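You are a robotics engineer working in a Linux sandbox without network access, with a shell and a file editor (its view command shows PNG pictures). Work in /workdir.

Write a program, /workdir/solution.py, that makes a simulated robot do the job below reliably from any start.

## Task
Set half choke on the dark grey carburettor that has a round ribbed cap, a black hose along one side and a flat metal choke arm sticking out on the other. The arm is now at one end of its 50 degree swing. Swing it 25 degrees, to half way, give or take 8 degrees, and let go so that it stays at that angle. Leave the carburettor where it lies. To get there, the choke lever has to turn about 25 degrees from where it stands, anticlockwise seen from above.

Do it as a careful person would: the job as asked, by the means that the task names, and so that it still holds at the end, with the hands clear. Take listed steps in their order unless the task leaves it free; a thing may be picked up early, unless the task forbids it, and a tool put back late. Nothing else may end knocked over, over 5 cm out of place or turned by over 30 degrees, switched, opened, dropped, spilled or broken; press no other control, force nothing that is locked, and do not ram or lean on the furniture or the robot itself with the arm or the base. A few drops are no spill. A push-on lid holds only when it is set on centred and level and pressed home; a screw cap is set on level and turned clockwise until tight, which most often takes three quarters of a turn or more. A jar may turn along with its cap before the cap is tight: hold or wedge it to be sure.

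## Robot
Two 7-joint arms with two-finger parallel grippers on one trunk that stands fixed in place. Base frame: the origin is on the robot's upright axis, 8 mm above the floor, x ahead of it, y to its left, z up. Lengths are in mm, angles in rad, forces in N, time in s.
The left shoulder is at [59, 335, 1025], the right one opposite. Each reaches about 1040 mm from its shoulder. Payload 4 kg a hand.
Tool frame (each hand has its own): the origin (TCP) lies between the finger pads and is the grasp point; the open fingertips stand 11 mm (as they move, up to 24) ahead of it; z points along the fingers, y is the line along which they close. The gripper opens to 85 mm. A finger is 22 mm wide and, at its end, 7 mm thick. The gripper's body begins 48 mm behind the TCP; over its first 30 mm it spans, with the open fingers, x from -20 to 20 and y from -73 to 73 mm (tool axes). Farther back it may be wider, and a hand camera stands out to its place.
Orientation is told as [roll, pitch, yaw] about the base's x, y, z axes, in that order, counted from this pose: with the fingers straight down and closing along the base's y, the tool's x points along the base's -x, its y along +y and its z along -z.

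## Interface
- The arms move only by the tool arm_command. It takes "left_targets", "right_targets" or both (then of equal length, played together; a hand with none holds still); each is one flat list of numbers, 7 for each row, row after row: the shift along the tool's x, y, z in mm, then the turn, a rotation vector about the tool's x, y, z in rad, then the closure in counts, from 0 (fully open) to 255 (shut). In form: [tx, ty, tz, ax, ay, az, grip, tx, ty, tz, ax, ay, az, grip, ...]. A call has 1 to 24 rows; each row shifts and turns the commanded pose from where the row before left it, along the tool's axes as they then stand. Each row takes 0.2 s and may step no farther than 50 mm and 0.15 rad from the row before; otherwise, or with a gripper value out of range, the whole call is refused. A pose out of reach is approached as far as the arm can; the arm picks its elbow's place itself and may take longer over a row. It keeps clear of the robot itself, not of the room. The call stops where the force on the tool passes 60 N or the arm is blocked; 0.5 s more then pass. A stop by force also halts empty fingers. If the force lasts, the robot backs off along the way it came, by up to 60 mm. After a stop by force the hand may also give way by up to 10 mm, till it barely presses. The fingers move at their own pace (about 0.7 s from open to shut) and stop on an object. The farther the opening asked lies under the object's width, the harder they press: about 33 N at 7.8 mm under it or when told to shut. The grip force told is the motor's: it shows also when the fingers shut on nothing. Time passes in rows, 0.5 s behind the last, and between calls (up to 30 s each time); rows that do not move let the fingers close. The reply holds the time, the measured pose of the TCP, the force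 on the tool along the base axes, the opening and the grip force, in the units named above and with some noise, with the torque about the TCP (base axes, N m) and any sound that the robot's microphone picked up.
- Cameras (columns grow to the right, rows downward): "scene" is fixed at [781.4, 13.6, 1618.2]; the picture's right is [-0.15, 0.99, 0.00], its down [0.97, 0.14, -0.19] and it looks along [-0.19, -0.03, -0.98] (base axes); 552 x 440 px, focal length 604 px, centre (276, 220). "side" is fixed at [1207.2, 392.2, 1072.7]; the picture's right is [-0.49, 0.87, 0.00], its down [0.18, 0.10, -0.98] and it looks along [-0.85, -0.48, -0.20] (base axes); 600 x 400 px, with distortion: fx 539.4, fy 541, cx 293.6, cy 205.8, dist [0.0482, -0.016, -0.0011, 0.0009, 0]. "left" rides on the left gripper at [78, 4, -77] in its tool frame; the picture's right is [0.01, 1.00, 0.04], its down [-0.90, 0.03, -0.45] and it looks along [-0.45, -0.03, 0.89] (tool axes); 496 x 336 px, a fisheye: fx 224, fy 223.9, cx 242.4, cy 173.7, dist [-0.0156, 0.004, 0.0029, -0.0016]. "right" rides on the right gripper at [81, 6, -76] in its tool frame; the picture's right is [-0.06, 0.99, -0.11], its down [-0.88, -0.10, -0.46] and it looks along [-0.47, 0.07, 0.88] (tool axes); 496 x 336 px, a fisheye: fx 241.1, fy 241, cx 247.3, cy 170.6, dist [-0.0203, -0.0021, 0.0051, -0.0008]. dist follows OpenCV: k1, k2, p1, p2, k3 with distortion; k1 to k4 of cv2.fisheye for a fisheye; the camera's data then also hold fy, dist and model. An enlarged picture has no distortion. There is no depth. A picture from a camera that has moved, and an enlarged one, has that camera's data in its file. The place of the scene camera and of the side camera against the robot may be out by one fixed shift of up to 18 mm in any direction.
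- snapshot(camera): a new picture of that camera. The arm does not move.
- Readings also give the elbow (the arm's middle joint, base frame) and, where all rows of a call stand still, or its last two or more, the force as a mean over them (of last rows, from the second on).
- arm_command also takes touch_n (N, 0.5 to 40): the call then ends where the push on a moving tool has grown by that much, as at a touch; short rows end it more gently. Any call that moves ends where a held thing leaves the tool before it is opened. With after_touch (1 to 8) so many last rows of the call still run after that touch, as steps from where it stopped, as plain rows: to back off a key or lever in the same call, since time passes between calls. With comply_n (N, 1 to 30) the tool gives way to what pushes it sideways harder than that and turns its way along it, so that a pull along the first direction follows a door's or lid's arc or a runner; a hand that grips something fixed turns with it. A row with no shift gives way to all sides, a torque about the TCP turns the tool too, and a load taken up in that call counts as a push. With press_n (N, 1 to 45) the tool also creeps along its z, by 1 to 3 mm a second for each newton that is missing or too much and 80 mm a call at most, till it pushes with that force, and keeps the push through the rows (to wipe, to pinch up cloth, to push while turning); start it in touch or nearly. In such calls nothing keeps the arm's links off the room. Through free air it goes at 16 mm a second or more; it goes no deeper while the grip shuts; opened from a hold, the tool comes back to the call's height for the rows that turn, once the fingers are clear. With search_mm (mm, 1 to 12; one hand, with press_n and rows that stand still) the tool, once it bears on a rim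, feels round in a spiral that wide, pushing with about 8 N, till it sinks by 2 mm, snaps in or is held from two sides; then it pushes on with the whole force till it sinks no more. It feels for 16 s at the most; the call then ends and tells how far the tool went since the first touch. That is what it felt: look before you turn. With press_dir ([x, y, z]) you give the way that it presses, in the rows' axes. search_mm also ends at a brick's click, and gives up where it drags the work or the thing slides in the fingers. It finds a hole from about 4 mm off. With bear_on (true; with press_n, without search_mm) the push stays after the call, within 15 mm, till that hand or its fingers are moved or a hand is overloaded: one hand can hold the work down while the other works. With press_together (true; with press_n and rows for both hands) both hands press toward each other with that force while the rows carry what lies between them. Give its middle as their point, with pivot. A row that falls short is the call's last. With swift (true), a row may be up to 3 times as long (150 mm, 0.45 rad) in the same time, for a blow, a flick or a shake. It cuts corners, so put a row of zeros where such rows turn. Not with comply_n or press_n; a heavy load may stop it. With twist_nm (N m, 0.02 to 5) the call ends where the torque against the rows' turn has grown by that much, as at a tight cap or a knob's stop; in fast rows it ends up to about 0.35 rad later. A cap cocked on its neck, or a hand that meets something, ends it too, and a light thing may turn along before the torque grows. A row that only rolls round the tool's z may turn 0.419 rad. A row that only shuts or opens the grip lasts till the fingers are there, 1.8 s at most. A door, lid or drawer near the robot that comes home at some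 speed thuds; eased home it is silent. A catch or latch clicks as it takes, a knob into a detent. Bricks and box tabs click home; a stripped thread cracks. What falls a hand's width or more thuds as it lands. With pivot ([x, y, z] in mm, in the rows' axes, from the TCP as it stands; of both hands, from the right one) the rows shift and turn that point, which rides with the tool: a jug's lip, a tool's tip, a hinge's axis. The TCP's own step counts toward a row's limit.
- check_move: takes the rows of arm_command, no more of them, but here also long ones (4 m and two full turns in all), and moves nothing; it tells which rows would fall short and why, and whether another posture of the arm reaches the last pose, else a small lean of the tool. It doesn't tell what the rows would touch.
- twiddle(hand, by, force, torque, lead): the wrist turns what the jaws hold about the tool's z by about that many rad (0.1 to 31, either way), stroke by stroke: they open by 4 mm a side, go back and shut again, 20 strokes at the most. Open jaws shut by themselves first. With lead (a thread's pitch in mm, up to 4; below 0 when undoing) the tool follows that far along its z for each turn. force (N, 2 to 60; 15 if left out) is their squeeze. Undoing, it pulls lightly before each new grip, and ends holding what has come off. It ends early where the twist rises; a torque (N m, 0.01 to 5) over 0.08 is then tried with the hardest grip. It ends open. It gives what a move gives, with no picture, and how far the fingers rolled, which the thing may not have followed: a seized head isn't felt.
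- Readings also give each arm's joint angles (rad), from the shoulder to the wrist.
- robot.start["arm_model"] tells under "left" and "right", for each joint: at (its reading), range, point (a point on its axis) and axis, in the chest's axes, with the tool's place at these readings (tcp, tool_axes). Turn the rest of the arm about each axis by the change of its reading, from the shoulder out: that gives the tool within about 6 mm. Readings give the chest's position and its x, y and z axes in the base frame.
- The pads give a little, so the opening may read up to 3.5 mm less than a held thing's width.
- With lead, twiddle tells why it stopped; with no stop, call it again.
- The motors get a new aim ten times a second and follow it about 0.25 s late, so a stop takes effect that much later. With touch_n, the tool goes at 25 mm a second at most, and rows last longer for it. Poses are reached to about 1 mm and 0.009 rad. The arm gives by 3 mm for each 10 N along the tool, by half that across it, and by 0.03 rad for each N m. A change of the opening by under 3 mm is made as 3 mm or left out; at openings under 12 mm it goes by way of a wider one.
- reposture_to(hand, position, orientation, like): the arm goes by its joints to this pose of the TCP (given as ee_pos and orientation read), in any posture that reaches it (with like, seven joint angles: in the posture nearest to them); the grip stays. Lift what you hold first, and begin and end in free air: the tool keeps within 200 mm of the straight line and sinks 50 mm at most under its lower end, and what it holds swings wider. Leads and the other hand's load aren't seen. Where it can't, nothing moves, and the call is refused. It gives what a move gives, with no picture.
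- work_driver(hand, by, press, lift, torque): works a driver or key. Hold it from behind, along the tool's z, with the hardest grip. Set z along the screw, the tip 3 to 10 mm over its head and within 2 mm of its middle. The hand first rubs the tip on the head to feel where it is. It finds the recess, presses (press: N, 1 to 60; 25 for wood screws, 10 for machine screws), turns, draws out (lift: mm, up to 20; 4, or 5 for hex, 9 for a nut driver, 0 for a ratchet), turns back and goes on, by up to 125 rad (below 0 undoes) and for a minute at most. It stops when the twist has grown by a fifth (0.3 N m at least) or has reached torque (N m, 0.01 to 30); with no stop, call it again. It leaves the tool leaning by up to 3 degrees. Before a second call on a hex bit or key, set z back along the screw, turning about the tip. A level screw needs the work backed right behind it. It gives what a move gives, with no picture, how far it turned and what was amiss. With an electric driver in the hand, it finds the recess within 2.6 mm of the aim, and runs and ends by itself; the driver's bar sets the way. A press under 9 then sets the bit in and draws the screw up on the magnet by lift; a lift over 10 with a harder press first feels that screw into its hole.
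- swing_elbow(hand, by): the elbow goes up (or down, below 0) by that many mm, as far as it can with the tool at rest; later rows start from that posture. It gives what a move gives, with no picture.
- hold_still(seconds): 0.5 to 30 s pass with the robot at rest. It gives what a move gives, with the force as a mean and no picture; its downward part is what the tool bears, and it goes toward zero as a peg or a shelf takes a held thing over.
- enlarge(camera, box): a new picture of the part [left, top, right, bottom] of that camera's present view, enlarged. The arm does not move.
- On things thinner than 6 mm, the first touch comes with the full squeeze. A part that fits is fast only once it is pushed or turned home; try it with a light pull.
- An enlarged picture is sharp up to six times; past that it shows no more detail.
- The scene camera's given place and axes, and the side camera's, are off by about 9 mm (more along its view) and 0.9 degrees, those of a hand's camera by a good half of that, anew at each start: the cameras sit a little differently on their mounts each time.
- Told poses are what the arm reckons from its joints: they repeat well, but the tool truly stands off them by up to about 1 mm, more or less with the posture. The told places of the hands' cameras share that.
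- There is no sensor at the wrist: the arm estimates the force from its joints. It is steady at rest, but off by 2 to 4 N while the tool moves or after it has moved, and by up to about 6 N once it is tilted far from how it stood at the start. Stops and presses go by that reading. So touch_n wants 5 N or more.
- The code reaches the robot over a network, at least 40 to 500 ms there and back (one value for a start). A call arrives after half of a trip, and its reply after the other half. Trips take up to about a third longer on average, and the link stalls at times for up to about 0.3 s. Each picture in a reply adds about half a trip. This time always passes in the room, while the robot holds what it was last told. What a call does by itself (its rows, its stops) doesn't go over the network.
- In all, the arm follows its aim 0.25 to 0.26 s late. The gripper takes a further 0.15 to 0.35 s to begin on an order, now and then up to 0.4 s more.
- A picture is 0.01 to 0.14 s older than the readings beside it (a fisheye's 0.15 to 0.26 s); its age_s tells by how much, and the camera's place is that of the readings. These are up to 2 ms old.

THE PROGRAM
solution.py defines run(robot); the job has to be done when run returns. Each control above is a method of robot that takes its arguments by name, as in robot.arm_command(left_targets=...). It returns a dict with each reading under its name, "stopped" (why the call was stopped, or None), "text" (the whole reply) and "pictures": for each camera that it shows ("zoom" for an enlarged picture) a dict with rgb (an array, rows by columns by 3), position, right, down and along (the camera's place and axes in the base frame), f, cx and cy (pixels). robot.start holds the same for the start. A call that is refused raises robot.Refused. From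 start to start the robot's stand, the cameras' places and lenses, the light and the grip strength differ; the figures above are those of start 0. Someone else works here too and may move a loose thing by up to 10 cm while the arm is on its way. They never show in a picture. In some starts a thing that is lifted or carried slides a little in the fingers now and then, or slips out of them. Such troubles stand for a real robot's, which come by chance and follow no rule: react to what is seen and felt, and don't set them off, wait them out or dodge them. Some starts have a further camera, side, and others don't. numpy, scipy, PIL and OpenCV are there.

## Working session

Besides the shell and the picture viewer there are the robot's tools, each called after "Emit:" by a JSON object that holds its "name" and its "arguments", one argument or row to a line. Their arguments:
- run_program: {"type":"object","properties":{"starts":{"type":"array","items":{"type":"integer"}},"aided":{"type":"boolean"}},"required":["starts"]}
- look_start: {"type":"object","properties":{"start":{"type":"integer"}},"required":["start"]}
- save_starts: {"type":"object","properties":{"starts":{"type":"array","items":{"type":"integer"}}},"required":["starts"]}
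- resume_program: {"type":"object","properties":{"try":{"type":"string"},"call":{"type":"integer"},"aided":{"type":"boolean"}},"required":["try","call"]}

Start 0 reads:
time_s: 0.0
left_ee_pos: [500.8, 212.2, 966.0]
left_orientation: [-0.002, -0.002, 0.002]
left_contact_force: [0.0, 0.0, 0.0]
left_ft_torque: [0.0, 0.0, 0.0]
left_width: 85.3
left_grip_force: 0.1
left_joint angles: [-0.216, 0.525, -0.735, 1.573, 0.372, 1.185, 2.548]
left_elbow: [260.9, 380.9, 1391.0]
right_ee_pos: [509.8, -187.8, 982.0]
right_orientation: [0.0, 0.0, -0.002]
right_contact_force: [0.0, 0.0, 0.0]
right_ft_torque: [0.0, 0.0, 0.0]
right_width: 85.3
right_grip_force: 0.1
right_joint angles: [-0.188, 0.569, -0.812, 1.484, 0.422, 1.271, 2.471]
right_elbow: [277.0, -379.0, 1382.0]
chest position: [0.1, 0.0, 1024.8]
chest axes: [[1.0, -0.0002, 0.0], [0.0002, 1.0, 0.0], [0.0, 0.0, 1.0]]
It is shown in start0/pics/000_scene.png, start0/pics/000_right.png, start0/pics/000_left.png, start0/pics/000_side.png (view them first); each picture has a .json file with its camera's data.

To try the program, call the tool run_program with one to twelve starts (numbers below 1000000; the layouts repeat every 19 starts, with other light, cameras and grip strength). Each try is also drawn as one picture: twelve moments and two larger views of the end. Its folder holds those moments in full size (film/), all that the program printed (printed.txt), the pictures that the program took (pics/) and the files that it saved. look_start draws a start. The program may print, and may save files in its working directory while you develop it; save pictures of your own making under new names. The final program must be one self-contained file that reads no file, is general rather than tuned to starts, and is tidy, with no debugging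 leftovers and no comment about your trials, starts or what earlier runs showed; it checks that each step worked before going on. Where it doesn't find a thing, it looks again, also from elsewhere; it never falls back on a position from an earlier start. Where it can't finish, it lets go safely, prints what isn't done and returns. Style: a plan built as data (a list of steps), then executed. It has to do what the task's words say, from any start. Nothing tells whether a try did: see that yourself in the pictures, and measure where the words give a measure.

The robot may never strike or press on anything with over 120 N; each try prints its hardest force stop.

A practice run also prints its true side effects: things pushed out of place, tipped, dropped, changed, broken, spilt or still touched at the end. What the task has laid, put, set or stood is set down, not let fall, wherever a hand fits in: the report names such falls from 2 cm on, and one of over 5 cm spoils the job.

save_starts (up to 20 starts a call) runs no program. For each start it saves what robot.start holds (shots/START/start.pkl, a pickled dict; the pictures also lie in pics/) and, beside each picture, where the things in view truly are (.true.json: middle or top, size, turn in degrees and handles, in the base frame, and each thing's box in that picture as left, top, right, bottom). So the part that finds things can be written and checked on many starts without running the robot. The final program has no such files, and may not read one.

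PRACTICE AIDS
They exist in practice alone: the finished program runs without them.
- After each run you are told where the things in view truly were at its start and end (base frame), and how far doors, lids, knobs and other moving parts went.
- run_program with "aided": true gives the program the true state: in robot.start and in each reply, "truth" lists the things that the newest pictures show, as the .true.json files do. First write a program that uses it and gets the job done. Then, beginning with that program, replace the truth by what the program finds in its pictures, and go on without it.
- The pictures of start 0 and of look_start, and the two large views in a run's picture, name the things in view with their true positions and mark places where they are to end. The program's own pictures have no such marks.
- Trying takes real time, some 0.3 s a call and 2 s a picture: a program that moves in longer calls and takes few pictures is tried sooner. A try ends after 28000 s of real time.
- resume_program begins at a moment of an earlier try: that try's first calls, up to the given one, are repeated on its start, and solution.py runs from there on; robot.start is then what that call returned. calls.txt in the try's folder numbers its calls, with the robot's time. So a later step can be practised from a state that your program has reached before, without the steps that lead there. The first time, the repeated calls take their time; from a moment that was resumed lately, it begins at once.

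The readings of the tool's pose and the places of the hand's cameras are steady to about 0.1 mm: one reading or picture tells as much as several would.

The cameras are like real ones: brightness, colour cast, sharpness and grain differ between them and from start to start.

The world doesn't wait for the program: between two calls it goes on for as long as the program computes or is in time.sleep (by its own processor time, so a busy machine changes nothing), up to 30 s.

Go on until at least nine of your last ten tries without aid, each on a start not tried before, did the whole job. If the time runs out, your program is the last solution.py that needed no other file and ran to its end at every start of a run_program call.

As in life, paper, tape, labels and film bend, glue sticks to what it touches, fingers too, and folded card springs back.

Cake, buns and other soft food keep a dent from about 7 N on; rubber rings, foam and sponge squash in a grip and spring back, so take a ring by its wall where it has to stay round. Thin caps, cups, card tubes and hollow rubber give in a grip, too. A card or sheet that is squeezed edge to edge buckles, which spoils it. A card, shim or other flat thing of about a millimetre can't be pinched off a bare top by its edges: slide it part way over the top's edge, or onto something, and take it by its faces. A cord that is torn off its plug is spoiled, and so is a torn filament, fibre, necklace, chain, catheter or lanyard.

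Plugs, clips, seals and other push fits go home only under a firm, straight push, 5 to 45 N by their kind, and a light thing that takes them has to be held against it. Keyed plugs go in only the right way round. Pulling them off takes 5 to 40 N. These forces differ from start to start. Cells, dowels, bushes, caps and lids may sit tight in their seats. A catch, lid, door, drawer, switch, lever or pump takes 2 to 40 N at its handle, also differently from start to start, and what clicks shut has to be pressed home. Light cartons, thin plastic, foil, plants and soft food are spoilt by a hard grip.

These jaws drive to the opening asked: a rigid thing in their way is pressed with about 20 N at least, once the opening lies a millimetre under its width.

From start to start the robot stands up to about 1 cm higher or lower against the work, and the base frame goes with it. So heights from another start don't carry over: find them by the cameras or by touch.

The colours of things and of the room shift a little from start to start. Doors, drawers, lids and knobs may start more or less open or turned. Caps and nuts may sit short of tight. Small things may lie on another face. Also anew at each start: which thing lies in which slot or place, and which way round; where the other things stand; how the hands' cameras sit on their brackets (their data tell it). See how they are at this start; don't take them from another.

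```bash
cd /workdir; ls -laR . | head -60; cat start0/pics/*.json; nproc; free -g; python3 -c "import cv2, scipy, numpy; print(cv2.__version__, scipy.__version__, numpy.__version__)"; pip list 2>/dev/null
```

```text
.:
total 16
drwxr-xr-x  4 agent agent 4096 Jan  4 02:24 .
drwxr-xr-x 22 root  root  4096 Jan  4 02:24 ..
drwxr-xr-x  2 agent agent 4096 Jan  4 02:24 pics
drwxr-xr-x  3 agent agent 4096 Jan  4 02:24 start0

./pics:
total 8
drwxr-xr-x 2 agent agent 4096 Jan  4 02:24 .
drwxr-xr-x 4 agent agent 4096 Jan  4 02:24 ..

./start0:
total 12
drwxr-xr-x 3 agent agent 4096 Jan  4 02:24 .
drwxr-xr-x 4 agent agent 4096 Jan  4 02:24 ..
drwxr-xr-x 2 agent agent 4096 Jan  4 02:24 pics

./start0/pics:
total 1140
drwxr-xr-x 2 agent agent   4096 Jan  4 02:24 .
drwxr-xr-x 3 agent agent   4096 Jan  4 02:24 ..
-rw-r--r-- 1 agent agent    272 Jan  1  1970 000_left.json
-rw-r--r-- 1 agent agent 216182 Jan  1  1970 000_left.png
-rw-r--r-- 1 agent agent    274 Jan  1  1970 000_right.json
-rw-r--r-- 1 agent agent 237443 Jan  1  1970 000_right.png
-rw-r--r-- 1 agent agent    194 Jan  1  1970 000_scene.json
-rw-r--r-- 1 agent agent 381599 Jan  1  1970 000_scene.png
-rw-r--r-- 1 agent agent    275 Jan  1  1970 000_side.json
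-rw-r--r-- 1 agent agent 301147 Jan  1  1970 000_side.png
{"position": [423.0, 215.1, 1042.6], "right": [-0.014, 0.9989, -0.0441], "down": [0.894, 0.0323, 0.4469], "along": [0.4479, -0.0332, -0.8935], "f": 224.0, "cx": 242.4, "cy": 173.7, "fy": 223.9, "dist": [-0.0156, 0.004, 0.0029, -0.0016], "model": "fisheye", "age_s": 0.244}{"position": [429.6, -180.9, 1056.4], "right": [0.0589, 0.9926, 0.1062], "down": [0.8825, -0.1015, 0.4591], "along": [0.4665, 0.0667, -0.882], "f": 241.1, "cx": 247.3, "cy": 170.6, "fy": 241.0, "dist": [-0.0203, -0.0021, 0.0051, -0.0008], "model": "fisheye", "age_s": 0.162}{"position": [781.4, 13.6, 1618.2], "right": [-0.1476, 0.989, 0.0], "down": [0.9707, 0.1449, -0.1916], "along": [-0.1895, -0.0283, -0.9815], "f": 604.4, "cx": 276.0, "cy": 220.0, "age_s": 0.073}{"position": [1207.2, 392.2, 1072.7], "right": [-0.4872, 0.8733, 0.0], "down": [0.1786, 0.0997, -0.9789], "along": [-0.8548, -0.4769, -0.2045], "f": 539.4, "cx": 293.6, "cy": 205.8, "fy": 541.0, "dist": [0.0482, -0.016, -0.0011, 0.0009, 0], "model": "radial", "age_s": 0.064}2
               total        used        free      shared  buff/cache   available
Mem:               3           0           3           0           0           3
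Swap:              0           0           0
4.12.0 1.16.1 2.3.5
```

View /workdir/start0/pics/000_scene.png

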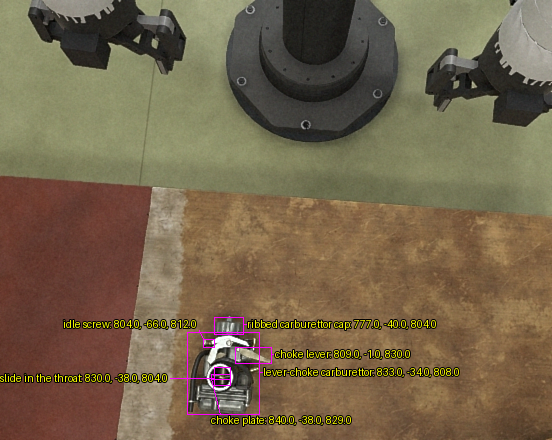

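View /workdir/start0/pics/000_right.png

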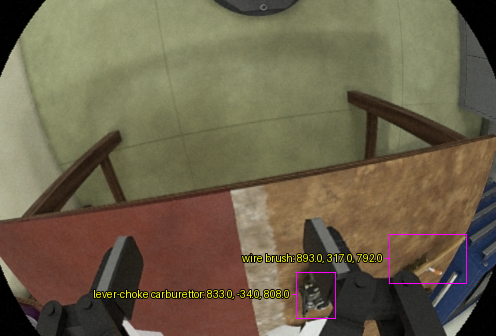

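View /workdir/start0/pics/000_left.png

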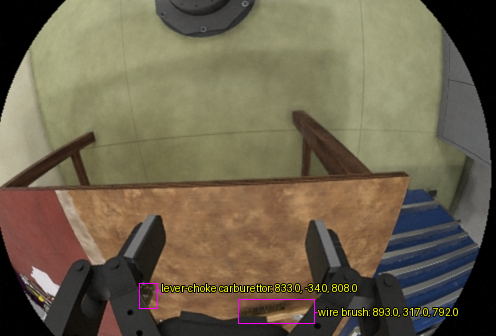

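View /workdir/start0/pics/000_side.png

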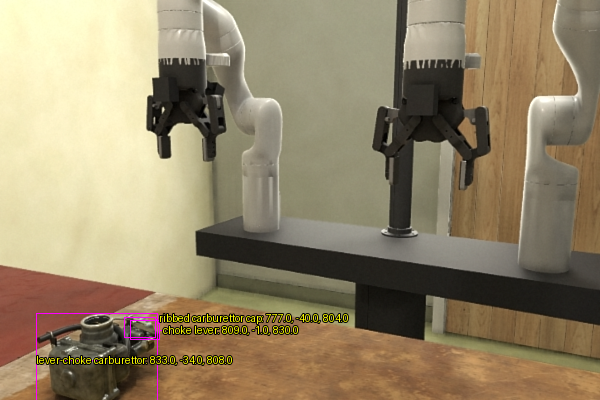

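Emit:
{"name": "save_starts", "arguments": {
  "starts": [0,1,2,3,4,5,6,7,8,9,10,11,12,13,14,15,16,17,18,19]
}}

```text
shots/0: start.pkl, pics/000_scene.true.json, pics/000_right.true.json, pics/000_left.true.json, pics/000_side.true.json
shots/1: start.pkl, pics/000_scene.true.json, pics/000_right.true.json, pics/000_left.true.json, pics/000_side.true.json
shots/2: start.pkl, pics/000_scene.true.json, pics/000_right.true.json, pics/000_left.true.json, pics/000_side.true.json
shots/3: start.pkl, pics/000_scene.true.json, pics/000_right.true.json, pics/000_left.true.json, pics/000_side.true.json
shots/4: start.pkl, pics/000_scene.true.json, pics/000_right.true.json, pics/000_left.true.json, pics/000_side.true.json
shots/5: start.pkl, pics/000_scene.true.json, pics/000_right.true.json, pics/000_left.true.json, pics/000_side.true.json
shots/6: start.pkl, pics/000_scene.true.json, pics/000_right.true.json, pics/000_left.true.json, pics/000_side.true.json
shots/7: start.pkl, pics/000_scene.true.json, pics/000_right.true.json, pics/000_left.true.json, pics/000_side.true.json
shots/8: start.pkl, pics/000_scene.true.json, pics/000_right.true.json, pics/000_left.true.json, pics/000_side.true.json
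shots/9: start.pkl, pics/000_scene.true.json, pics/000_right.true.json, pics/000_left.true.json, pics/000_side.true.json
shots/10: start.pkl, pics/000_scene.true.json, pics/000_right.true.json, pics/000_left.true.json, pics/000_side.true.json
shots/11: start.pkl, pics/000_scene.true.json, pics/000_right.true.json, pics/000_left.true.json, pics/000_side.true.json
shots/12: start.pkl, pics/000_scene.true.json, pics/000_right.true.json, pics/000_left.true.json, pics/000_side.true.json
shots/13: start.pkl, pics/000_scene.true.json, pics/000_right.true.json, pics/000_left.true.json, pics/000_side.true.json
shots/14: start.pkl, pics/000_scene.true.json, pics/000_right.true.json, pics/000_left.true.json, pics/000_side.true.json
shots/15: start.pkl, pics/000_scene.true.json, pics/000_right.true.json, pics/000_left.true.json, pics/000_side.true.json
shots/16: start.pkl, pics/000_scene.true.json, pics/000_right.true.json, pics/000_left.true.json, pics/000_side.true.json
shots/17: start.pkl, pics/000_scene.true.json, pics/000_right.true.json, pics/000_left.true.json, pics/000_side.true.json
shots/18: start.pkl, pics/000_scene.true.json, pics/000_right.true.json, pics/000_left.true.json, pics/000_side.true.json
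shots/19: start.pkl, pics/000_scene.true.json, pics/000_right.true.json, pics/000_left.true.json, pics/000_side.true.json
```

```bash
cd /workdir; ls shots/0/pics shots/1/pics; cat shots/0/pics/000_scene.true.json; echo; cat shots/0/pics/000_left.true.json; echo; python3 -c "
import pickle
d=pickle.load(open('shots/0/start.pkl','rb'))
for k,v in d.items():
    if k=='pictures':
        for c,p in v.items(): print(c,{a:(b if a!='rgb' else b.shape) for a,b in p.items()})
    else: print(k,v)
"
python3 - <<'E'
import json,pickle,numpy as np,cv2
ims=[]
for s in range(20):
    d=pickle.load(open(f'/workdir/shots/{s}/start.pkl','rb'))
    p=d['pictures']['scene']
    print(s,list(d['pictures']),p['position'],p['along'],p['f'],p['rgb'].shape,d['left_ee_pos'],d['right_ee_pos'])
    seen={}
    for c in d['pictures']:
        t=json.load(open(f'/workdir/shots/{s}/pics/000_{c}.true.json'))
        if s<0: print(t)
E
```

```text
shots/0/pics:
000_left.json
000_left.png
000_left.true.json
000_right.json
000_right.png
000_right.true.json
000_scene.json
000_scene.png
000_scene.true.json
000_side.json
000_side.png
000_side.true.json

shots/1/pics:
000_left.json
000_left.png
000_left.true.json
000_right.json
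000_right.png
000_right.true.json
000_scene.json
000_scene.png
000_scene.true.json
000_side.json
000_side.png
000_side.true.json
{"time_s": 0.0, "things": [{"name": "choke lever", "centre": [809.0, -1.0, 830.0], "handles": [[813.0, 14.0, 828.0]], "moves": "turns", "axis": [0.0, 0.0, 1.0], "pivot": [805.0, -22.0, 829.0], "now": 0.0, "shut_open": [0.0, 50.0], "box": [235, 347, 271, 363]}, {"name": "ribbed carburettor cap", "centre": [777.0, -40.0, 804.0], "size": [37.0, 37.0, 19.0], "yaw": -86.0, "tilt": 90, "foot_top_z": [786.0, 823.0], "box": [214, 317, 243, 334]}, {"name": "idle screw", "centre": [804.0, -66.0, 812.0], "handles": [[804.0, -66.0, 812.0]], "moves": "turns", "axis": [-0.08, 1.0, 0.0], "pivot": [804.0, -60.0, 812.0], "now": 0.0, "shut_open": [0.0, 720.0], "box": [203, 339, 214, 347]}, {"name": "choke plate", "centre": [840.0, -38.0, 829.0], "moves": "turns", "axis": [0.08, -1.0, 0.0], "pivot": [840.0, -38.0, 829.0], "now": 0.0, "shut_open": [0.0, 85.0], "box": [211, 374, 230, 379]}, {"name": "slide in the throat", "centre": [830.0, -38.0, 804.0], "moves": "slides", "axis": [-1.0, -0.08, 0.0], "now": 0.0, "shut_open": [0.0, 1.0], "box": [214, 367, 230, 385]}, {"name": "lever-choke carburettor", "centre": [833.0, -34.0, 808.0], "size": [82.0, 72.0, 107.0], "yaw": -86.0, "tilt": 90, "foot_top_z": [772.0, 844.0], "box": [187, 332, 259, 414]}, {"name": "wire brush", "centre": [893.0, 317.0, 792.0], "size": [266.0, 30.0, 40.0], "yaw": -66.0, "tilt": 0, "foot_top_z": [772.0, 813.0], "handles": [[862.0, 387.0, 805.0]]}]}
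{"time_s": 0.0, "things": [{"name": "choke lever", "centre": [809.0, -1.0, 830.0], "handles": [[813.0, 14.0, 828.0]], "moves": "turns", "axis": [0.0, 0.0, 1.0], "pivot": [805.0, -22.0, 829.0], "now": 0.0, "shut_open": [0.0, 50.0]}, {"name": "ribbed carburettor cap", "centre": [777.0, -40.0, 804.0], "size": [37.0, 37.0, 19.0], "yaw": -86.0, "tilt": 90, "foot_top_z": [786.0, 823.0]}, {"name": "idle screw", "centre": [804.0, -66.0, 812.0], "handles": [[804.0, -66.0, 812.0]], "moves": "turns", "axis": [-0.08, 1.0, 0.0], "pivot": [804.0, -60.0, 812.0], "now": 0.0, "shut_open": [0.0, 720.0]}, {"name": "choke plate", "centre": [840.0, -38.0, 829.0], "moves": "turns", "axis": [0.08, -1.0, 0.0], "pivot": [840.0, -38.0, 829.0], "now": 0.0, "shut_open": [0.0, 85.0]}, {"name": "slide in the throat", "centre": [830.0, -38.0, 804.0], "moves": "slides", "axis": [-1.0, -0.08, 0.0], "now": 0.0, "shut_open": [0.0, 1.0]}, {"name": "lever-choke carburettor", "centre": [833.0, -34.0, 808.0], "size": [82.0, 72.0, 107.0], "yaw": -86.0, "tilt": 90, "foot_top_z": [772.0, 844.0], "box": [139, 283, 157, 308]}, {"name": "wire brush", "centre": [893.0, 317.0, 792.0], "size": [266.0, 30.0, 40.0], "yaw": -66.0, "tilt": 0, "foot_top_z": [772.0, 813.0], "handles": [[862.0, 387.0, 805.0]], "box": [238, 299, 314, 323]}]}
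stopped None
text time_s: 0.0
left_ee_pos: [500.8, 212.2, 966.0]
left_orientation: [-0.002, -0.002, 0.002]
left_contact_force: [0.0, 0.0, 0.0]
left_ft_torque: [0.0, 0.0, 0.0]
left_width: 85.3
left_grip_force: 0.1
left_joint angles: [-0.216, 0.525, -0.735, 1.573, 0.372, 1.185, 2.548]
left_elbow: [260.9, 380.9, 1391.0]
right_ee_pos: [509.8, -187.8, 982.0]
right_orientation: [0.0, 0.0, -0.002]
right_contact_force: [0.0, 0.0, 0.0]
right_ft_torque: [0.0, 0.0, 0.0]
right_width: 85.3
right_grip_force: 0.1
right_joint angles: [-0.188, 0.569, -0.812, 1.484, 0.422, 1.271, 2.471]
right_elbow: [277.0, -379.0, 1382.0]
chest position: [0.1, 0.0, 1024.8]
chest axes: [[1.0, -0.0002, 0.0], [0.0002, 1.0, 0.0], [0.0, 0.0, 1.0]]
time_s 0.0
left_ee_pos [500.8, 212.2, 966.0]
left_orientation [-0.002, -0.002, 0.002]
left_contact_force [0.0, 0.0, 0.0]
left_ft_torque [0.0, 0.0, 0.0]
left_width 85.3
left_grip_force 0.1
left_joint angles [-0.216, 0.525, -0.735, 1.573, 0.372, 1.185, 2.548]
left_elbow [260.9, 380.9, 1391.0]
right_ee_pos [509.8, -187.8, 982.0]
right_orientation [0.0, 0.0, -0.002]
right_contact_force [0.0, 0.0, 0.0]
right_ft_torque [0.0, 0.0, 0.0]
right_width 85.3
right_grip_force 0.1
right_joint angles [-0.188, 0.569, -0.812, 1.484, 0.422, 1.271, 2.471]
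right_elbow [277.0, -379.0, 1382.0]
chest position [0.1, 0.0, 1024.8]
chest axes [[1.0, -0.0002, 0.0], [0.0002, 1.0, 0.0], [0.0, 0.0, 1.0]]
scene {'position': array([ 781.4,   13.6, 1618.2]), 'right': array([-0.1476,  0.989 ,  0.    ]), 'down': array([ 0.9707,  0.1449, -0.1916]), 'along': array([-0.1895, -0.0283, -0.9815]), 'f': 604.4, 'cx': 276.0, 'cy': 220.0, 'age_s': 0.073, 'rgb': (440, 552, 3)}
right {'position': array([ 429.6, -180.9, 1056.4]), 'right': array([0.0589, 0.9926, 0.1062]), 'down': array([ 0.8825, -0.1015,  0.4591]), 'along': array([ 0.4665,  0.0667, -0.882 ]), 'f': 241.1, 'cx': 247.3, 'cy': 170.6, 'fy': 241.0, 'dist': array([-0.0203, -0.0021,  0.0051, -0.0008]), 'model': 'fisheye', 'age_s': 0.162, 'rgb': (336, 496, 3)}
left {'position': array([ 423. ,  215.1, 1042.6]), 'right': array([-0.014 ,  0.9989, -0.0441]), 'down': array([0.894 , 0.0323, 0.4469]), 'along': array([ 0.4479, -0.0332, -0.8935]), 'f': 224.0, 'cx': 242.4, 'cy': 173.7, 'fy': 223.9, 'dist': array([-0.0156,  0.004 ,  0.0029, -0.0016]), 'model': 'fisheye', 'age_s': 0.244, 'rgb': (336, 496, 3)}
side {'position': array([1207.2,  392.2, 1072.7]), 'right': array([-0.4872,  0.8733,  0.    ]), 'down': array([ 0.1786,  0.0997, -0.9789]), 'along': array([-0.8548, -0.4769, -0.2045]), 'f': 539.4, 'cx': 293.6, 'cy': 205.8, 'fy': 541.0, 'dist': array([ 0.0482, -0.016 , -0.0011,  0.0009,  0.    ]), 'model': 'radial', 'age_s': 0.064, 'rgb': (400, 600, 3)}
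arm_model {'left': {'at': [-0.2159, 0.52587, -0.73531, 1.57254, 0.37141, 1.18508, 2.54766], 'range': [[-3.05433, 3.05433], [-2.19911, 2.19911], [-3.05433, 3.05433], [0.03491, 2.53073], [-3.05433, 3.05433], [-2.04204, 2.04204], [-3.05433, 3.05433]], 'point': [[60.0, 330.0, -128.4], [58.8, 335.2, 0.0], [160.6, 364.1, 182.0], [261.2, 381.3, 366.1], [418.9, 267.9, 290.3], [500.3, 212.9, 250.7], [500.6, 212.5, 83.2]], 'axis': [[0.0, 0.0, -1.0], [-0.2143, 0.9768, 0.0], [0.4903, 0.1076, 0.8649], [0.4078, 0.8487, -0.3367], [0.7694, -0.518, -0.3738], [0.5584, 0.8295, -0.0002], [0.002, -0.0016, -1.0]], 'slides': [False, False, False, False, False, False, False], 'tcp': [500.9, 212.3, -58.8], 'tool_axes': [[-1.0, -0.0015, -0.002], [-0.0015, 1.0, -0.0016], [0.002, -0.0016, -1.0]]}, 'right': {'at': [-0.18884, 0.56828, -0.81193, 1.48388, 0.4222, 1.27043, 2.47086], 'range': [[-3.05433, 3.05433], [-2.19911, 2.19911], [-3.05433, 3.05433], [0.03491, 2.53073], [-3.05433, 3.05433], [-2.04204, 2.04204], [-3.05433, 3.05433]], 'point': [[60.0, -330.0, -128.4], [59.0, -335.3, 0.0], [169.0, -362.8, 177.3], [277.2, -379.0, 357.1], [430.3, -250.4, 298.0], [509.6, -187.5, 266.6], [509.6, -187.5, 99.2]], 'axis': [[0.0, 0.0, 1.0], [0.1878, 0.9822, 0.0], [-0.5286, 0.1011, -0.8428], [-0.4715, 0.7907, 0.3905], [-0.7491, -0.5928, 0.2957], [-0.6208, 0.784, -0.001], [-0.0007, 0.0007, 1.0]], 'slides': [False, False, False, False, False, False, False], 'tcp': [509.7, -187.6, -42.9], 'tool_axes': [[-1.0, 0.0009, -0.0007], [0.0009, 1.0, -0.0007], [0.0007, -0.0007, -1.0]]}}
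0 ['scene', 'right', 'left', 'side'] [ 781.4   13.6 1618.2] [-0.1895 -0.0283 -0.9815] 604.4 (440, 552, 3) [500.8, 212.2, 966.0] [509.8, -187.8, 982.0]
1 ['scene', 'right', 'left', 'side'] [ 800.  -215.2 1597.1] [-0.2178  0.3142 -0.924 ] 604.4 (440, 552, 3) [525.4, 139.0, 1013.2] [492.3, -228.1, 995.8]
2 ['scene', 'right', 'left', 'side'] [ 802.5  187.1 1657.1] [-0.2764 -0.0924 -0.9566] 604.4 (440, 552, 3) [535.5, 334.3, 1012.4] [513.7, -177.4, 1001.2]
3 ['scene', 'right', 'left', 'side'] [ 748.2  101.4 1629.3] [-0.2376 -0.0208 -0.9712] 604.4 (440, 552, 3) [464.8, 282.1, 1048.7] [445.8, -112.7, 1048.1]
4 ['scene', 'right', 'left', 'side'] [ 761.3  -75.1 1637.7] [-0.2618  0.0357 -0.9645] 551.7 (440, 552, 3) [504.0, 202.1, 1040.5] [501.1, -210.0, 1060.5]
5 ['scene', 'right', 'left', 'side'] [ 816.3  -33.3 1671.7] [-0.3095  0.0348 -0.9503] 604.4 (440, 552, 3) [459.9, 289.4, 1019.1] [493.4, -226.9, 1030.5]
6 ['scene', 'right', 'left', 'side'] [ 837.8  160.8 1641.7] [-0.3735 -0.0496 -0.9263] 604.4 (440, 552, 3) [579.0, 355.4, 988.7] [444.9, -116.1, 1079.6]
7 ['scene', 'right', 'left', 'side'] [ 775.1  -30.  1669.8] [-0.2383  0.0081 -0.9712] 600.1 (440, 552, 3) [428.7, 166.7, 1078.9] [480.8, -253.6, 1016.9]
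8 ['scene', 'right', 'left', 'side'] [ 646.9 -119.7 1621.3] [-0.0623  0.3415 -0.9378] 604.4 (440, 552, 3) [423.5, 179.1, 1062.4] [519.8, -159.7, 991.8]
9 ['scene', 'right', 'left', 'side'] [ 787.9  124.  1605. ] [-0.3272 -0.0672 -0.9426] 564.3 (440, 552, 3) [427.7, 171.7, 1061.0] [444.0, -120.4, 1051.4]
10 ['scene', 'right', 'left', 'side'] [ 735.3  -41.1 1652.6] [-0.1479  0.0225 -0.9887] 604.4 (440, 552, 3) [518.8, 161.1, 1004.1] [534.1, -328.6, 986.8]
11 ['scene', 'right', 'left', 'side'] [ 7.2370e+02 -7.0000e-01  1.5955e+03] [-0.1875  0.0207 -0.982 ] 604.4 (440, 552, 3) [529.2, 228.8, 981.6] [525.6, -138.9, 1000.4]
12 ['scene', 'right', 'left', 'side'] [ 751.4   -7.8 1658.1] [-0.2072 -0.0218 -0.9781] 548.8 (440, 552, 3) [491.0, 231.5, 1022.8] [530.6, -229.4, 983.1]
13 ['scene', 'right', 'left', 'side'] [1041.4   19.3 1918.6] [-0.403   0.0069 -0.9152] 604.4 (440, 552, 3) [559.9, 282.2, 977.0] [496.2, -221.3, 1023.3]
14 ['scene', 'right', 'left', 'side'] [ 883.8   -2.4 1576.3] [-0.4039  0.0084 -0.9148] 604.4 (440, 552, 3) [488.8, 237.3, 989.6] [500.4, -212.6, 1020.8]
15 ['scene', 'right', 'left', 'side'] [ 816.   -87.  1622.3] [-0.2685  0.0179 -0.9631] 604.4 (440, 552, 3) [514.9, 173.1, 963.4] [492.2, -231.0, 1060.2]
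16 ['scene', 'right', 'left', 'side'] [ 683.6  -48.2 1624.8] [-0.184   0.1297 -0.9743] 604.4 (440, 552, 3) [440.9, 130.4, 1078.8] [512.4, -180.8, 1020.7]
17 ['scene', 'right', 'left', 'side'] [ 806.6  -29.3 1626.4] [-0.2664 -0.0039 -0.9638] 604.4 (440, 552, 3) [514.5, 174.9, 995.5] [477.3, -260.6, 1017.7]
18 ['scene', 'right', 'left', 'side'] [ 749.9 -263.9 1591.2] [-0.1399  0.4489 -0.8826] 604.4 (440, 552, 3) [509.0, 190.4, 1036.0] [499.5, -213.6, 1001.5]
19 ['scene', 'right', 'left', 'side'] [ 748.8  -86.9 1606.7] [-0.1575  0.2629 -0.9519] 604.4 (440, 552, 3) [509.8, 187.5, 1048.0] [514.1, -176.5, 1015.8]
```

```bash
cd /workdir; mkdir -p my; python3 - <<'E'
import json,pickle,numpy as np,cv2
ims=[];sides=[]
for s in range(20):
    d=pickle.load(open(f'/workdir/shots/{s}/start.pkl','rb'))
    seen={}
    for c in d['pictures']:
        t=json.load(open(f'/workdir/shots/{s}/pics/000_{c}.true.json'))
        for th in t['things']: seen.setdefault(th['name'],th)
    L=seen['choke lever'];C=seen['lever-choke carburettor']
    print(s,'lev',L['centre'],L['handles'],L['pivot'],L['axis'],L['now'],L['shut_open'],'carb',C['centre'],C['size'],C['yaw'],C['tilt'],C['foot_top_z'],C.get('box'))
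    print('    ',[(k,v['centre']) for k,v in seen.items() if k not in('choke lever','lever-choke carburettor','slide in the throat','idle screw')])
    im=d['pictures']['scene']['rgb'].copy();cv2.putText(im,str(s),(5,25),0,1,(255,255,0),2);ims.append(im)
    im=d['pictures']['side']['rgb'].copy();cv2.putText(im,str(s),(5,25),0,1,(255,255,0),2);sides.append(im)
for k in range(2):
    a=ims[k*10:k*10+10]+[ims[0]*0]*2
    cv2.imwrite(f'my/sc{k}.png',np.vstack([np.hstack(a[i*4:i*4+4]) for i in range(3)])[...,::-1])
cv2.imwrite(f'my/side.png',cv2.resize(np.vstack([np.hstack(sides[i*4:i*4+4]) for i in range(5)])[...,::-1],None,fx=.7,fy=.7,interpolation=cv2.INTER_AREA))
E
```

```text
0 lev [809.0, -1.0, 830.0] [[813.0, 14.0, 828.0]] [805.0, -22.0, 829.0] [0.0, 0.0, 1.0] 0.0 [0.0, 50.0] carb [833.0, -34.0, 808.0] [82.0, 72.0, 107.0] -86.0 90 [772.0, 844.0] [187, 332, 259, 414]
     [('ribbed carburettor cap', [777.0, -40.0, 804.0]), ('choke plate', [840.0, -38.0, 829.0]), ('wire brush', [893.0, 317.0, 792.0])]
1 lev [808.0, -89.0, 846.0] [[814.0, -74.0, 844.0]] [800.0, -109.0, 845.0] [0.0, 0.0, 1.0] 0.0 [0.0, 50.0] carb [827.0, -125.0, 824.0] [82.0, 72.0, 107.0] -94.0 90 [788.0, 860.0] [293, 380, 380, 440]
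     [('ribbed carburettor cap', [771.0, -123.0, 820.0]), ('choke plate', [833.0, -130.0, 845.0]), ('wire brush', [887.0, 261.0, 809.0])]
2 lev [807.0, 62.0, 833.0] [[810.0, 78.0, 832.0]] [803.0, 41.0, 833.0] [0.0, 0.0, 1.0] 0.0 [0.0, 50.0] carb [832.0, 31.0, 812.0] [82.0, 72.0, 107.0] -83.0 90 [776.0, 848.0] [120, 333, 196, 411]
     [('ribbed carburettor cap', [777.0, 22.0, 808.0]), ('wire brush', [844.0, 366.0, 796.0]), ('choke plate', [839.0, 27.0, 833.0])]
3 lev [746.0, 80.0, 837.0] [[749.0, 96.0, 835.0]] [742.0, 59.0, 836.0] [0.0, 0.0, 1.0] 0.0 [0.0, 50.0] carb [771.0, 49.0, 815.0] [82.0, 72.0, 107.0] -83.0 90 [779.0, 851.0] [198, 344, 264, 423]
     [('wire brush', [746.0, 408.0, 800.0]), ('ribbed carburettor cap', [716.0, 40.0, 811.0]), ('choke plate', [778.0, 45.0, 836.0])]Traceback (most recent call last):
  File "<stdin>", line 9, in <module>
KeyError: 'lever-choke carburettor'
```

View /workdir/my/sc0.png

```text
The path /workdir/my/sc0.png does not exist. Please provide a valid path.
```

View /workdir/my/sc1.png

```text
The path /workdir/my/sc1.png does not exist. Please provide a valid path.
```

View /workdir/my/side.png

```text
The path /workdir/my/side.png does not exist. Please provide a valid path.
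```

```bash
cd /workdir; mkdir -p my; python3 - <<'E'
import json,pickle,numpy as np,cv2
ims=[];sides=[]
for s in range(20):
    d=pickle.load(open(f'/workdir/shots/{s}/start.pkl','rb'))
    seen={}
    for c in d['pictures']:
        t=json.load(open(f'/workdir/shots/{s}/pics/000_{c}.true.json'))
        for th in t['things']: seen.setdefault(th['name'],th)
    print(s)
    for k,v in seen.items():
        if k not in('slide in the throat','idle screw'): print('    ',{a:b for a,b in v.items() if a not in('moves',)}.values())
    im=d['pictures']['scene']['rgb'].copy();cv2.putText(im,str(s),(5,25),0,1,(255,255,0),2);ims.append(im)
    im=d['pictures']['side']['rgb'].copy();cv2.putText(im,str(s),(5,25),0,1,(255,255,0),2);sides.append(im)
for k in range(2):
    a=ims[k*10:k*10+10]+[ims[0]*0]*2
    cv2.imwrite(f'my/sc{k}.png',np.vstack([np.hstack(a[i*4:i*4+4]) for i in range(3)])[...,::-1])
cv2.imwrite(f'my/side.png',cv2.resize(np.vstack([np.hstack(sides[i*4:i*4+4]) for i in range(5)])[...,::-1],None,fx=.7,fy=.7,interpolation=cv2.INTER_AREA))
E
```

```text
0
     dict_values(['choke lever', [809.0, -1.0, 830.0], [[813.0, 14.0, 828.0]], [0.0, 0.0, 1.0], [805.0, -22.0, 829.0], 0.0, [0.0, 50.0], [235, 347, 271, 363]])
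     dict_values(['ribbed carburettor cap', [777.0, -40.0, 804.0], [37.0, 37.0, 19.0], -86.0, 90, [786.0, 823.0], [214, 317, 243, 334]])
     dict_values(['choke plate', [840.0, -38.0, 829.0], [0.08, -1.0, 0.0], [840.0, -38.0, 829.0], 0.0, [0.0, 85.0], [211, 374, 230, 379]])
     dict_values(['lever-choke carburettor', [833.0, -34.0, 808.0], [82.0, 72.0, 107.0], -86.0, 90, [772.0, 844.0], [187, 332, 259, 414]])
     dict_values(['wire brush', [893.0, 317.0, 792.0], [266.0, 30.0, 40.0], -66.0, 0, [772.0, 813.0], [[862.0, 387.0, 805.0]]])
1
     dict_values(['choke lever', [808.0, -89.0, 846.0], [[814.0, -74.0, 844.0]], [0.0, 0.0, 1.0], [800.0, -109.0, 845.0], 0.0, [0.0, 50.0], [319, 377, 351, 403]])
     dict_values(['ribbed carburettor cap', [771.0, -123.0, 820.0], [37.0, 37.0, 19.0], -94.0, 90, [802.0, 839.0], [283, 384, 309, 415]])
     dict_values(['choke plate', [833.0, -130.0, 845.0], [-0.07, -1.0, 0.0], [833.0, -130.0, 845.0], 0.0, [0.0, 85.0], [330, 422, 344, 440]])
     dict_values(['lever-choke carburettor', [827.0, -125.0, 824.0], [82.0, 72.0, 107.0], -94.0, 90, [788.0, 860.0], [293, 380, 380, 440]])
     dict_values(['wire brush', [887.0, 261.0, 809.0], [266.0, 30.0, 40.0], -110.0, 0, [788.0, 829.0], [[912.0, 333.0, 821.0]], [440, 172, 552, 271]])
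2
     dict_values(['choke lever', [807.0, 62.0, 833.0], [[810.0, 78.0, 832.0]], [0.0, 0.0, 1.0], [803.0, 41.0, 833.0], 0.0, [0.0, 50.0], [173, 347, 205, 367]])
     dict_values(['ribbed carburettor cap', [777.0, 22.0, 808.0], [37.0, 37.0, 19.0], -83.0, 90, [789.0, 827.0], [159, 320, 187, 339]])
     dict_values(['wire brush', [844.0, 366.0, 796.0], [266.0, 30.0, 40.0], -40.0, 0, [776.0, 816.0], [[785.0, 414.0, 809.0]], [419, 403, 484, 440]])
     dict_values(['choke plate', [839.0, 27.0, 833.0], [0.12, -0.99, 0.0], [839.0, 27.0, 833.0], 0.0, [0.0, 85.0], [147, 370, 164, 375]])
     dict_values(['lever-choke carburettor', [832.0, 31.0, 812.0], [82.0, 72.0, 107.0], -83.0, 90, [776.0, 848.0], [120, 333, 196, 411]])
3
     dict_values(['choke lever', [746.0, 80.0, 837.0], [[749.0, 96.0, 835.0]], [0.0, 0.0, 1.0], [742.0, 59.0, 836.0], 0.0, [0.0, 50.0], [239, 356, 275, 369]])
     dict_values(['wire brush', [746.0, 408.0, 800.0], [266.0, 30.0, 40.0], -83.0, 0, [779.0, 820.0], [[737.0, 483.0, 812.0]], [404, 378, 552, 404]])
     dict_values(['ribbed carburettor cap', [716.0, 40.0, 811.0], [37.0, 37.0, 19.0], -83.0, 90, [793.0, 830.0], [218, 329, 246, 345]])
     dict_values(['choke plate', [778.0, 45.0, 836.0], [0.12, -0.99, 0.0], [778.0, 45.0, 836.0], 0.0, [0.0, 85.0], [219, 385, 238, 388]])
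     dict_values(['lever-choke carburettor', [771.0, 49.0, 815.0], [82.0, 72.0, 107.0], -83.0, 90, [779.0, 851.0], [198, 344, 264, 423]])
4
     dict_values(['choke lever', [799.0, -22.0, 828.0], [[804.0, -6.0, 826.0]], [0.0, 0.0, 1.0], [793.0, -43.0, 827.0], 0.0, [0.0, 50.0], [292, 370, 325, 378]])
     dict_values(['ribbed carburettor cap', [765.0, -59.0, 802.0], [37.0, 37.0, 19.0], -89.0, 90, [784.0, 821.0], [269, 346, 294, 362]])
     dict_values(['choke plate', [827.0, -60.0, 827.0], [0.01, -1.0, 0.0], [827.0, -60.0, 827.0], 0.0, [0.0, 85.0], [277, 396, 295, 401]])
5
     dict_values(['choke lever', [796.0, 38.0, 841.0], [[799.0, 54.0, 840.0]], [0.0, 0.0, 1.0], [792.0, 17.0, 841.0], 0.0, [0.0, 50.0], [320, 385, 356, 392]])
     dict_values(['ribbed carburettor cap', [765.0, -2.0, 816.0], [37.0, 37.0, 19.0], -84.0, 90, [797.0, 834.0], [292, 361, 320, 380]])
     dict_values(['wire brush', [819.0, 390.0, 804.0], [266.0, 30.0, 40.0], -105.0, 0, [784.0, 824.0], [[839.0, 463.0, 817.0]], [496, 351, 552, 381]])
     dict_values(['choke plate', [828.0, 2.0, 841.0], [0.1, -0.99, 0.0], [828.0, 2.0, 841.0], 0.0, [0.0, 85.0], [307, 414, 326, 421]])
6
     dict_values(['choke lever', [749.0, 26.0, 840.0], [[753.0, 42.0, 839.0]], [0.0, 0.0, 1.0], [744.0, 5.0, 840.0], 0.0, [0.0, 50.0], [168, 378, 203, 393]])
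     dict_values(['wire brush', [786.0, 349.0, 803.0], [266.0, 30.0, 40.0], -111.0, 0, [783.0, 823.0], [[814.0, 420.0, 816.0]], [337, 393, 435, 440]])
     dict_values(['small cleaning brush', [909.0, 386.0, 791.0], [190.0, 15.0, 17.0], -70.0, 0, [783.0, 800.0], [[896.0, 422.0, 787.0]]])
     dict_values(['ribbed carburettor cap', [717.0, -12.0, 815.0], [37.0, 37.0, 19.0], -86.0, 90, [796.0, 833.0], [150, 352, 179, 370]])
     dict_values(['choke plate', [779.0, -10.0, 840.0], [0.06, -1.0, 0.0], [779.0, -10.0, 840.0], 0.0, [0.0, 85.0], [144, 405, 161, 408]])
     dict_values(['lever-choke carburettor', [772.0, -7.0, 819.0], [82.0, 72.0, 107.0], -86.0, 90, [783.0, 855.0], [119, 366, 193, 440]])
7
     dict_values(['choke lever', [788.0, -40.0, 846.0], [[793.0, -24.0, 845.0]], [0.0, 0.0, 1.0], [783.0, -60.0, 846.0], 0.0, [0.0, 50.0], [241, 372, 276, 383]])
     dict_values(['ribbed carburettor cap', [754.0, -76.0, 821.0], [37.0, 37.0, 19.0], -90.0, 90, [803.0, 840.0], [219, 345, 246, 361]])
     dict_values(['choke plate', [817.0, -78.0, 846.0], [0.0, -1.0, 0.0], [817.0, -78.0, 846.0], 0.0, [0.0, 85.0], [222, 399, 240, 403]])
     dict_values(['lever-choke carburettor', [810.0, -74.0, 825.0], [82.0, 72.0, 107.0], -90.0, 90, [789.0, 861.0], [202, 360, 265, 438]])
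8
     dict_values(['choke lever', [759.0, 41.0, 827.0], [[764.0, 56.0, 826.0]], [0.0, 0.0, 1.0], [753.0, 20.0, 827.0], 0.0, [0.0, 50.0], [356, 320, 372, 353]])
     dict_values(['ribbed carburettor cap', [725.0, 4.0, 802.0], [37.0, 37.0, 19.0], -89.0, 90, [784.0, 821.0], [325, 346, 343, 375]])
     dict_values(['choke plate', [788.0, 3.0, 827.0], [0.01, -1.0, 0.0], [788.0, 3.0, 827.0], 0.0, [0.0, 85.0], [380, 358, 385, 376]])
     dict_values(['lever-choke carburettor', [781.0, 7.0, 806.0], [82.0, 72.0, 107.0], -89.0, 90, [770.0, 842.0], [340, 334, 416, 402]])
9
     dict_values(['choke lever', [778.0, 37.0, 847.0], [[783.0, 52.0, 846.0]], [0.0, 0.0, 1.0], [773.0, 16.0, 847.0], 0.0, [0.0, 50.0], [189, 376, 222, 395]])
     dict_values(['ribbed carburettor cap', [745.0, -1.0, 822.0], [37.0, 37.0, 19.0], -89.0, 90, [803.0, 840.0], [172, 348, 201, 366]])
     dict_values(['choke plate', [807.0, -1.0, 847.0], [0.02, -1.0, 0.0], [807.0, -1.0, 847.0], 0.0, [0.0, 85.0], [163, 401, 180, 406]])
10
     dict_values(['choke lever', [764.0, -150.0, 833.0], [[770.0, -135.0, 832.0]], [0.0, 0.0, 1.0], [755.0, -169.0, 833.0], 0.0, [0.0, 50.0], [186, 328, 221, 340]])
     dict_values(['ribbed carburettor cap', [725.0, -182.0, 808.0], [37.0, 37.0, 19.0], -97.0, 90, [790.0, 827.0], [166, 300, 194, 316]])
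     dict_values(['choke plate', [787.0, -191.0, 833.0], [-0.12, -0.99, 0.0], [787.0, -191.0, 833.0], 0.0, [0.0, 85.0], [166, 355, 183, 358]])
     dict_values(['lever-choke carburettor', [781.0, -187.0, 812.0], [82.0, 72.0, 107.0], -97.0, 90, [776.0, 848.0], [146, 315, 212, 393]])
     dict_values(['wire brush', [885.0, 187.0, 796.0], [266.0, 30.0, 40.0], -125.0, 0, [776.0, 816.0], [[929.0, 249.0, 809.0]], [376, 336, 552, 440]])
11
     dict_values(['choke lever', [764.0, 55.0, 837.0], [[768.0, 71.0, 836.0]], [0.0, 0.0, 1.0], [759.0, 34.0, 837.0], 0.0, [0.0, 50.0], [317, 364, 357, 373]])
     dict_values(['ribbed carburettor cap', [732.0, 17.0, 812.0], [37.0, 37.0, 19.0], -87.0, 90, [793.0, 830.0], [288, 334, 319, 354]])
     dict_values(['choke plate', [794.0, 18.0, 837.0], [0.05, -1.0, 0.0], [794.0, 18.0, 837.0], 0.0, [0.0, 85.0], [301, 395, 321, 401]])
     dict_values(['lever-choke carburettor', [787.0, 22.0, 816.0], [82.0, 72.0, 107.0], -87.0, 90, [780.0, 852.0], [279, 350, 346, 440]])
     dict_values(['wire brush', [821.0, 381.0, 800.0], [266.0, 30.0, 40.0], -67.0, 0, [780.0, 820.0], [[790.0, 451.0, 813.0]], [510, 402, 552, 440]])
12
     dict_values(['choke lever', [809.0, 31.0, 834.0], [[813.0, 47.0, 833.0]], [0.0, 0.0, 1.0], [805.0, 10.0, 834.0], 0.0, [0.0, 50.0], [276, 371, 308, 384]])
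     dict_values(['ribbed carburettor cap', [777.0, -7.0, 809.0], [37.0, 37.0, 19.0], -86.0, 90, [791.0, 828.0], [256, 344, 281, 359]])
     dict_values(['choke plate', [840.0, -5.0, 834.0], [0.06, -1.0, 0.0], [840.0, -5.0, 834.0], 0.0, [0.0, 85.0], [257, 397, 274, 399]])
     dict_values(['wire brush', [840.0, 370.0, 797.0], [266.0, 30.0, 40.0], -101.0, 0, [777.0, 817.0], [[854.0, 444.0, 810.0]], [432, 386, 552, 436]])
     dict_values(['lever-choke carburettor', [833.0, -2.0, 813.0], [82.0, 72.0, 107.0], -86.0, 90, [777.0, 849.0], [238, 359, 296, 431]])
13
     dict_values(['choke lever', [741.0, 33.0, 827.0], [[746.0, 49.0, 826.0]], [0.0, 0.0, 1.0], [735.0, 13.0, 827.0], 0.0, [0.0, 50.0], [275, 316, 300, 323]])
     dict_values(['wire brush', [803.0, 340.0, 790.0], [266.0, 30.0, 40.0], -60.0, 0, [770.0, 810.0], [[765.0, 406.0, 803.0]], [394, 311, 512, 394]])
     dict_values(['ribbed carburettor cap', [707.0, -4.0, 802.0], [37.0, 37.0, 19.0], -89.0, 90, [784.0, 821.0], [258, 301, 278, 313]])
     dict_values(['choke plate', [770.0, -5.0, 827.0], [0.02, -1.0, 0.0], [770.0, -5.0, 827.0], 0.0, [0.0, 85.0], [261, 334, 275, 338]])
     dict_values(['lever-choke carburettor', [763.0, -1.0, 806.0], [82.0, 72.0, 107.0], -89.0, 90, [770.0, 842.0], [248, 309, 292, 365]])
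     dict_values(['small cleaning brush', [889.0, 432.0, 779.0], [190.0, 15.0, 17.0], -83.0, 0, [770.0, 787.0], [[884.0, 470.0, 775.0]], [456, 388, 552, 411]])
14
     dict_values(['choke lever', [736.0, -16.0, 830.0], [[741.0, -1.0, 829.0]], [0.0, 0.0, 1.0], [729.0, -36.0, 830.0], 0.0, [0.0, 50.0], [229, 352, 267, 366]])
     dict_values(['ribbed carburettor cap', [700.0, -51.0, 805.0], [37.0, 37.0, 19.0], -92.0, 90, [786.0, 823.0], [207, 327, 236, 345]])
     dict_values(['choke plate', [763.0, -55.0, 830.0], [-0.04, -1.0, 0.0], [763.0, -55.0, 830.0], 0.0, [0.0, 85.0], [206, 381, 226, 385]])
     dict_values(['wire brush', [810.0, 313.0, 793.0], [266.0, 30.0, 40.0], -111.0, 0, [773.0, 813.0], [[838.0, 383.0, 806.0]], [412, 370, 552, 436]])
     dict_values(['lever-choke carburettor', [756.0, -51.0, 809.0], [82.0, 72.0, 107.0], -92.0, 90, [773.0, 845.0], [183, 341, 255, 427]])
15
     dict_values(['choke lever', [790.0, -12.0, 829.0], [[796.0, 4.0, 828.0]], [0.0, 0.0, 1.0], [784.0, -32.0, 829.0], 0.0, [0.0, 50.0], [326, 363, 362, 375]])
     dict_values(['ribbed carburettor cap', [754.0, -47.0, 804.0], [37.0, 37.0, 19.0], -92.0, 90, [785.0, 822.0], [301, 336, 329, 353]])
     dict_values(['choke plate', [817.0, -51.0, 829.0], [-0.04, -1.0, 0.0], [817.0, -51.0, 829.0], 0.0, [0.0, 85.0], [307, 391, 326, 395]])
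     dict_values(['lever-choke carburettor', [810.0, -47.0, 808.0], [82.0, 72.0, 107.0], -92.0, 90, [772.0, 844.0], [288, 351, 349, 430]])
     dict_values(['wire brush', [854.0, 354.0, 792.0], [266.0, 30.0, 40.0], -52.0, 0, [772.0, 812.0], [[808.0, 414.0, 805.0]]])
16
     dict_values(['choke lever', [740.0, -26.0, 841.0], [[746.0, -11.0, 840.0]], [0.0, 0.0, 1.0], [734.0, -47.0, 841.0], 0.0, [0.0, 50.0], [301, 366, 337, 380]])
     dict_values(['ribbed carburettor cap', [704.0, -61.0, 816.0], [37.0, 37.0, 19.0], -92.0, 90, [797.0, 835.0], [270, 355, 297, 379]])
     dict_values(['choke plate', [767.0, -66.0, 841.0], [-0.04, -1.0, 0.0], [767.0, -66.0, 841.0], 0.0, [0.0, 85.0], [299, 402, 316, 415]])
     dict_values(['lever-choke carburettor', [760.0, -62.0, 820.0], [82.0, 72.0, 107.0], -92.0, 90, [784.0, 856.0], [276, 358, 346, 440]])
17
     dict_values(['choke lever', [785.0, -25.0, 831.0], [[790.0, -10.0, 830.0]], [0.0, 0.0, 1.0], [778.0, -45.0, 831.0], 0.0, [0.0, 50.0], [267, 356, 303, 372]])
     dict_values(['ribbed carburettor cap', [749.0, -60.0, 806.0], [37.0, 37.0, 19.0], -92.0, 90, [787.0, 825.0], [246, 328, 274, 346]])
     dict_values(['wire brush', [861.0, 292.0, 794.0], [266.0, 30.0, 40.0], -109.0, 0, [774.0, 814.0], [[886.0, 364.0, 807.0]], [431, 388, 552, 440]])
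     dict_values(['choke plate', [811.0, -65.0, 831.0], [-0.04, -1.0, 0.0], [811.0, -65.0, 831.0], 0.0, [0.0, 85.0], [245, 384, 264, 388]])
     dict_values(['lever-choke carburettor', [805.0, -60.0, 810.0], [82.0, 72.0, 107.0], -92.0, 90, [774.0, 846.0], [222, 343, 290, 424]])
18
     dict_values(['choke lever', [795.0, -55.0, 836.0], [[801.0, -40.0, 835.0]], [0.0, 0.0, 1.0], [788.0, -75.0, 836.0], 0.0, [0.0, 50.0], [347, 359, 370, 390]])
     dict_values(['ribbed carburettor cap', [759.0, -89.0, 811.0], [37.0, 37.0, 19.0], -94.0, 90, [792.0, 829.0], [314, 381, 335, 412]])
     dict_values(['choke plate', [821.0, -95.0, 836.0], [-0.06, -1.0, 0.0], [821.0, -95.0, 836.0], 0.0, [0.0, 85.0], [369, 401, 376, 419]])
     dict_values(['lever-choke carburettor', [815.0, -91.0, 815.0], [82.0, 72.0, 107.0], -94.0, 90, [779.0, 851.0], [327, 370, 411, 440]])
19
     dict_values(['choke lever', [809.0, -1.0, 830.0], [[813.0, 14.0, 828.0]], [0.0, 0.0, 1.0], [805.0, -22.0, 829.0], 0.0, [0.0, 50.0], [339, 358, 365, 389]])
     dict_values(['ribbed carburettor cap', [777.0, -40.0, 804.0], [37.0, 37.0, 19.0], -86.0, 90, [786.0, 823.0], [306, 373, 328, 405]])
     dict_values(['choke plate', [840.0, -38.0, 829.0], [0.08, -1.0, 0.0], [840.0, -38.0, 829.0], 0.0, [0.0, 85.0], [357, 402, 367, 421]])
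     dict_values(['lever-choke carburettor', [833.0, -34.0, 808.0], [82.0, 72.0, 107.0], -86.0, 90, [772.0, 844.0], [317, 365, 402, 440]])
```

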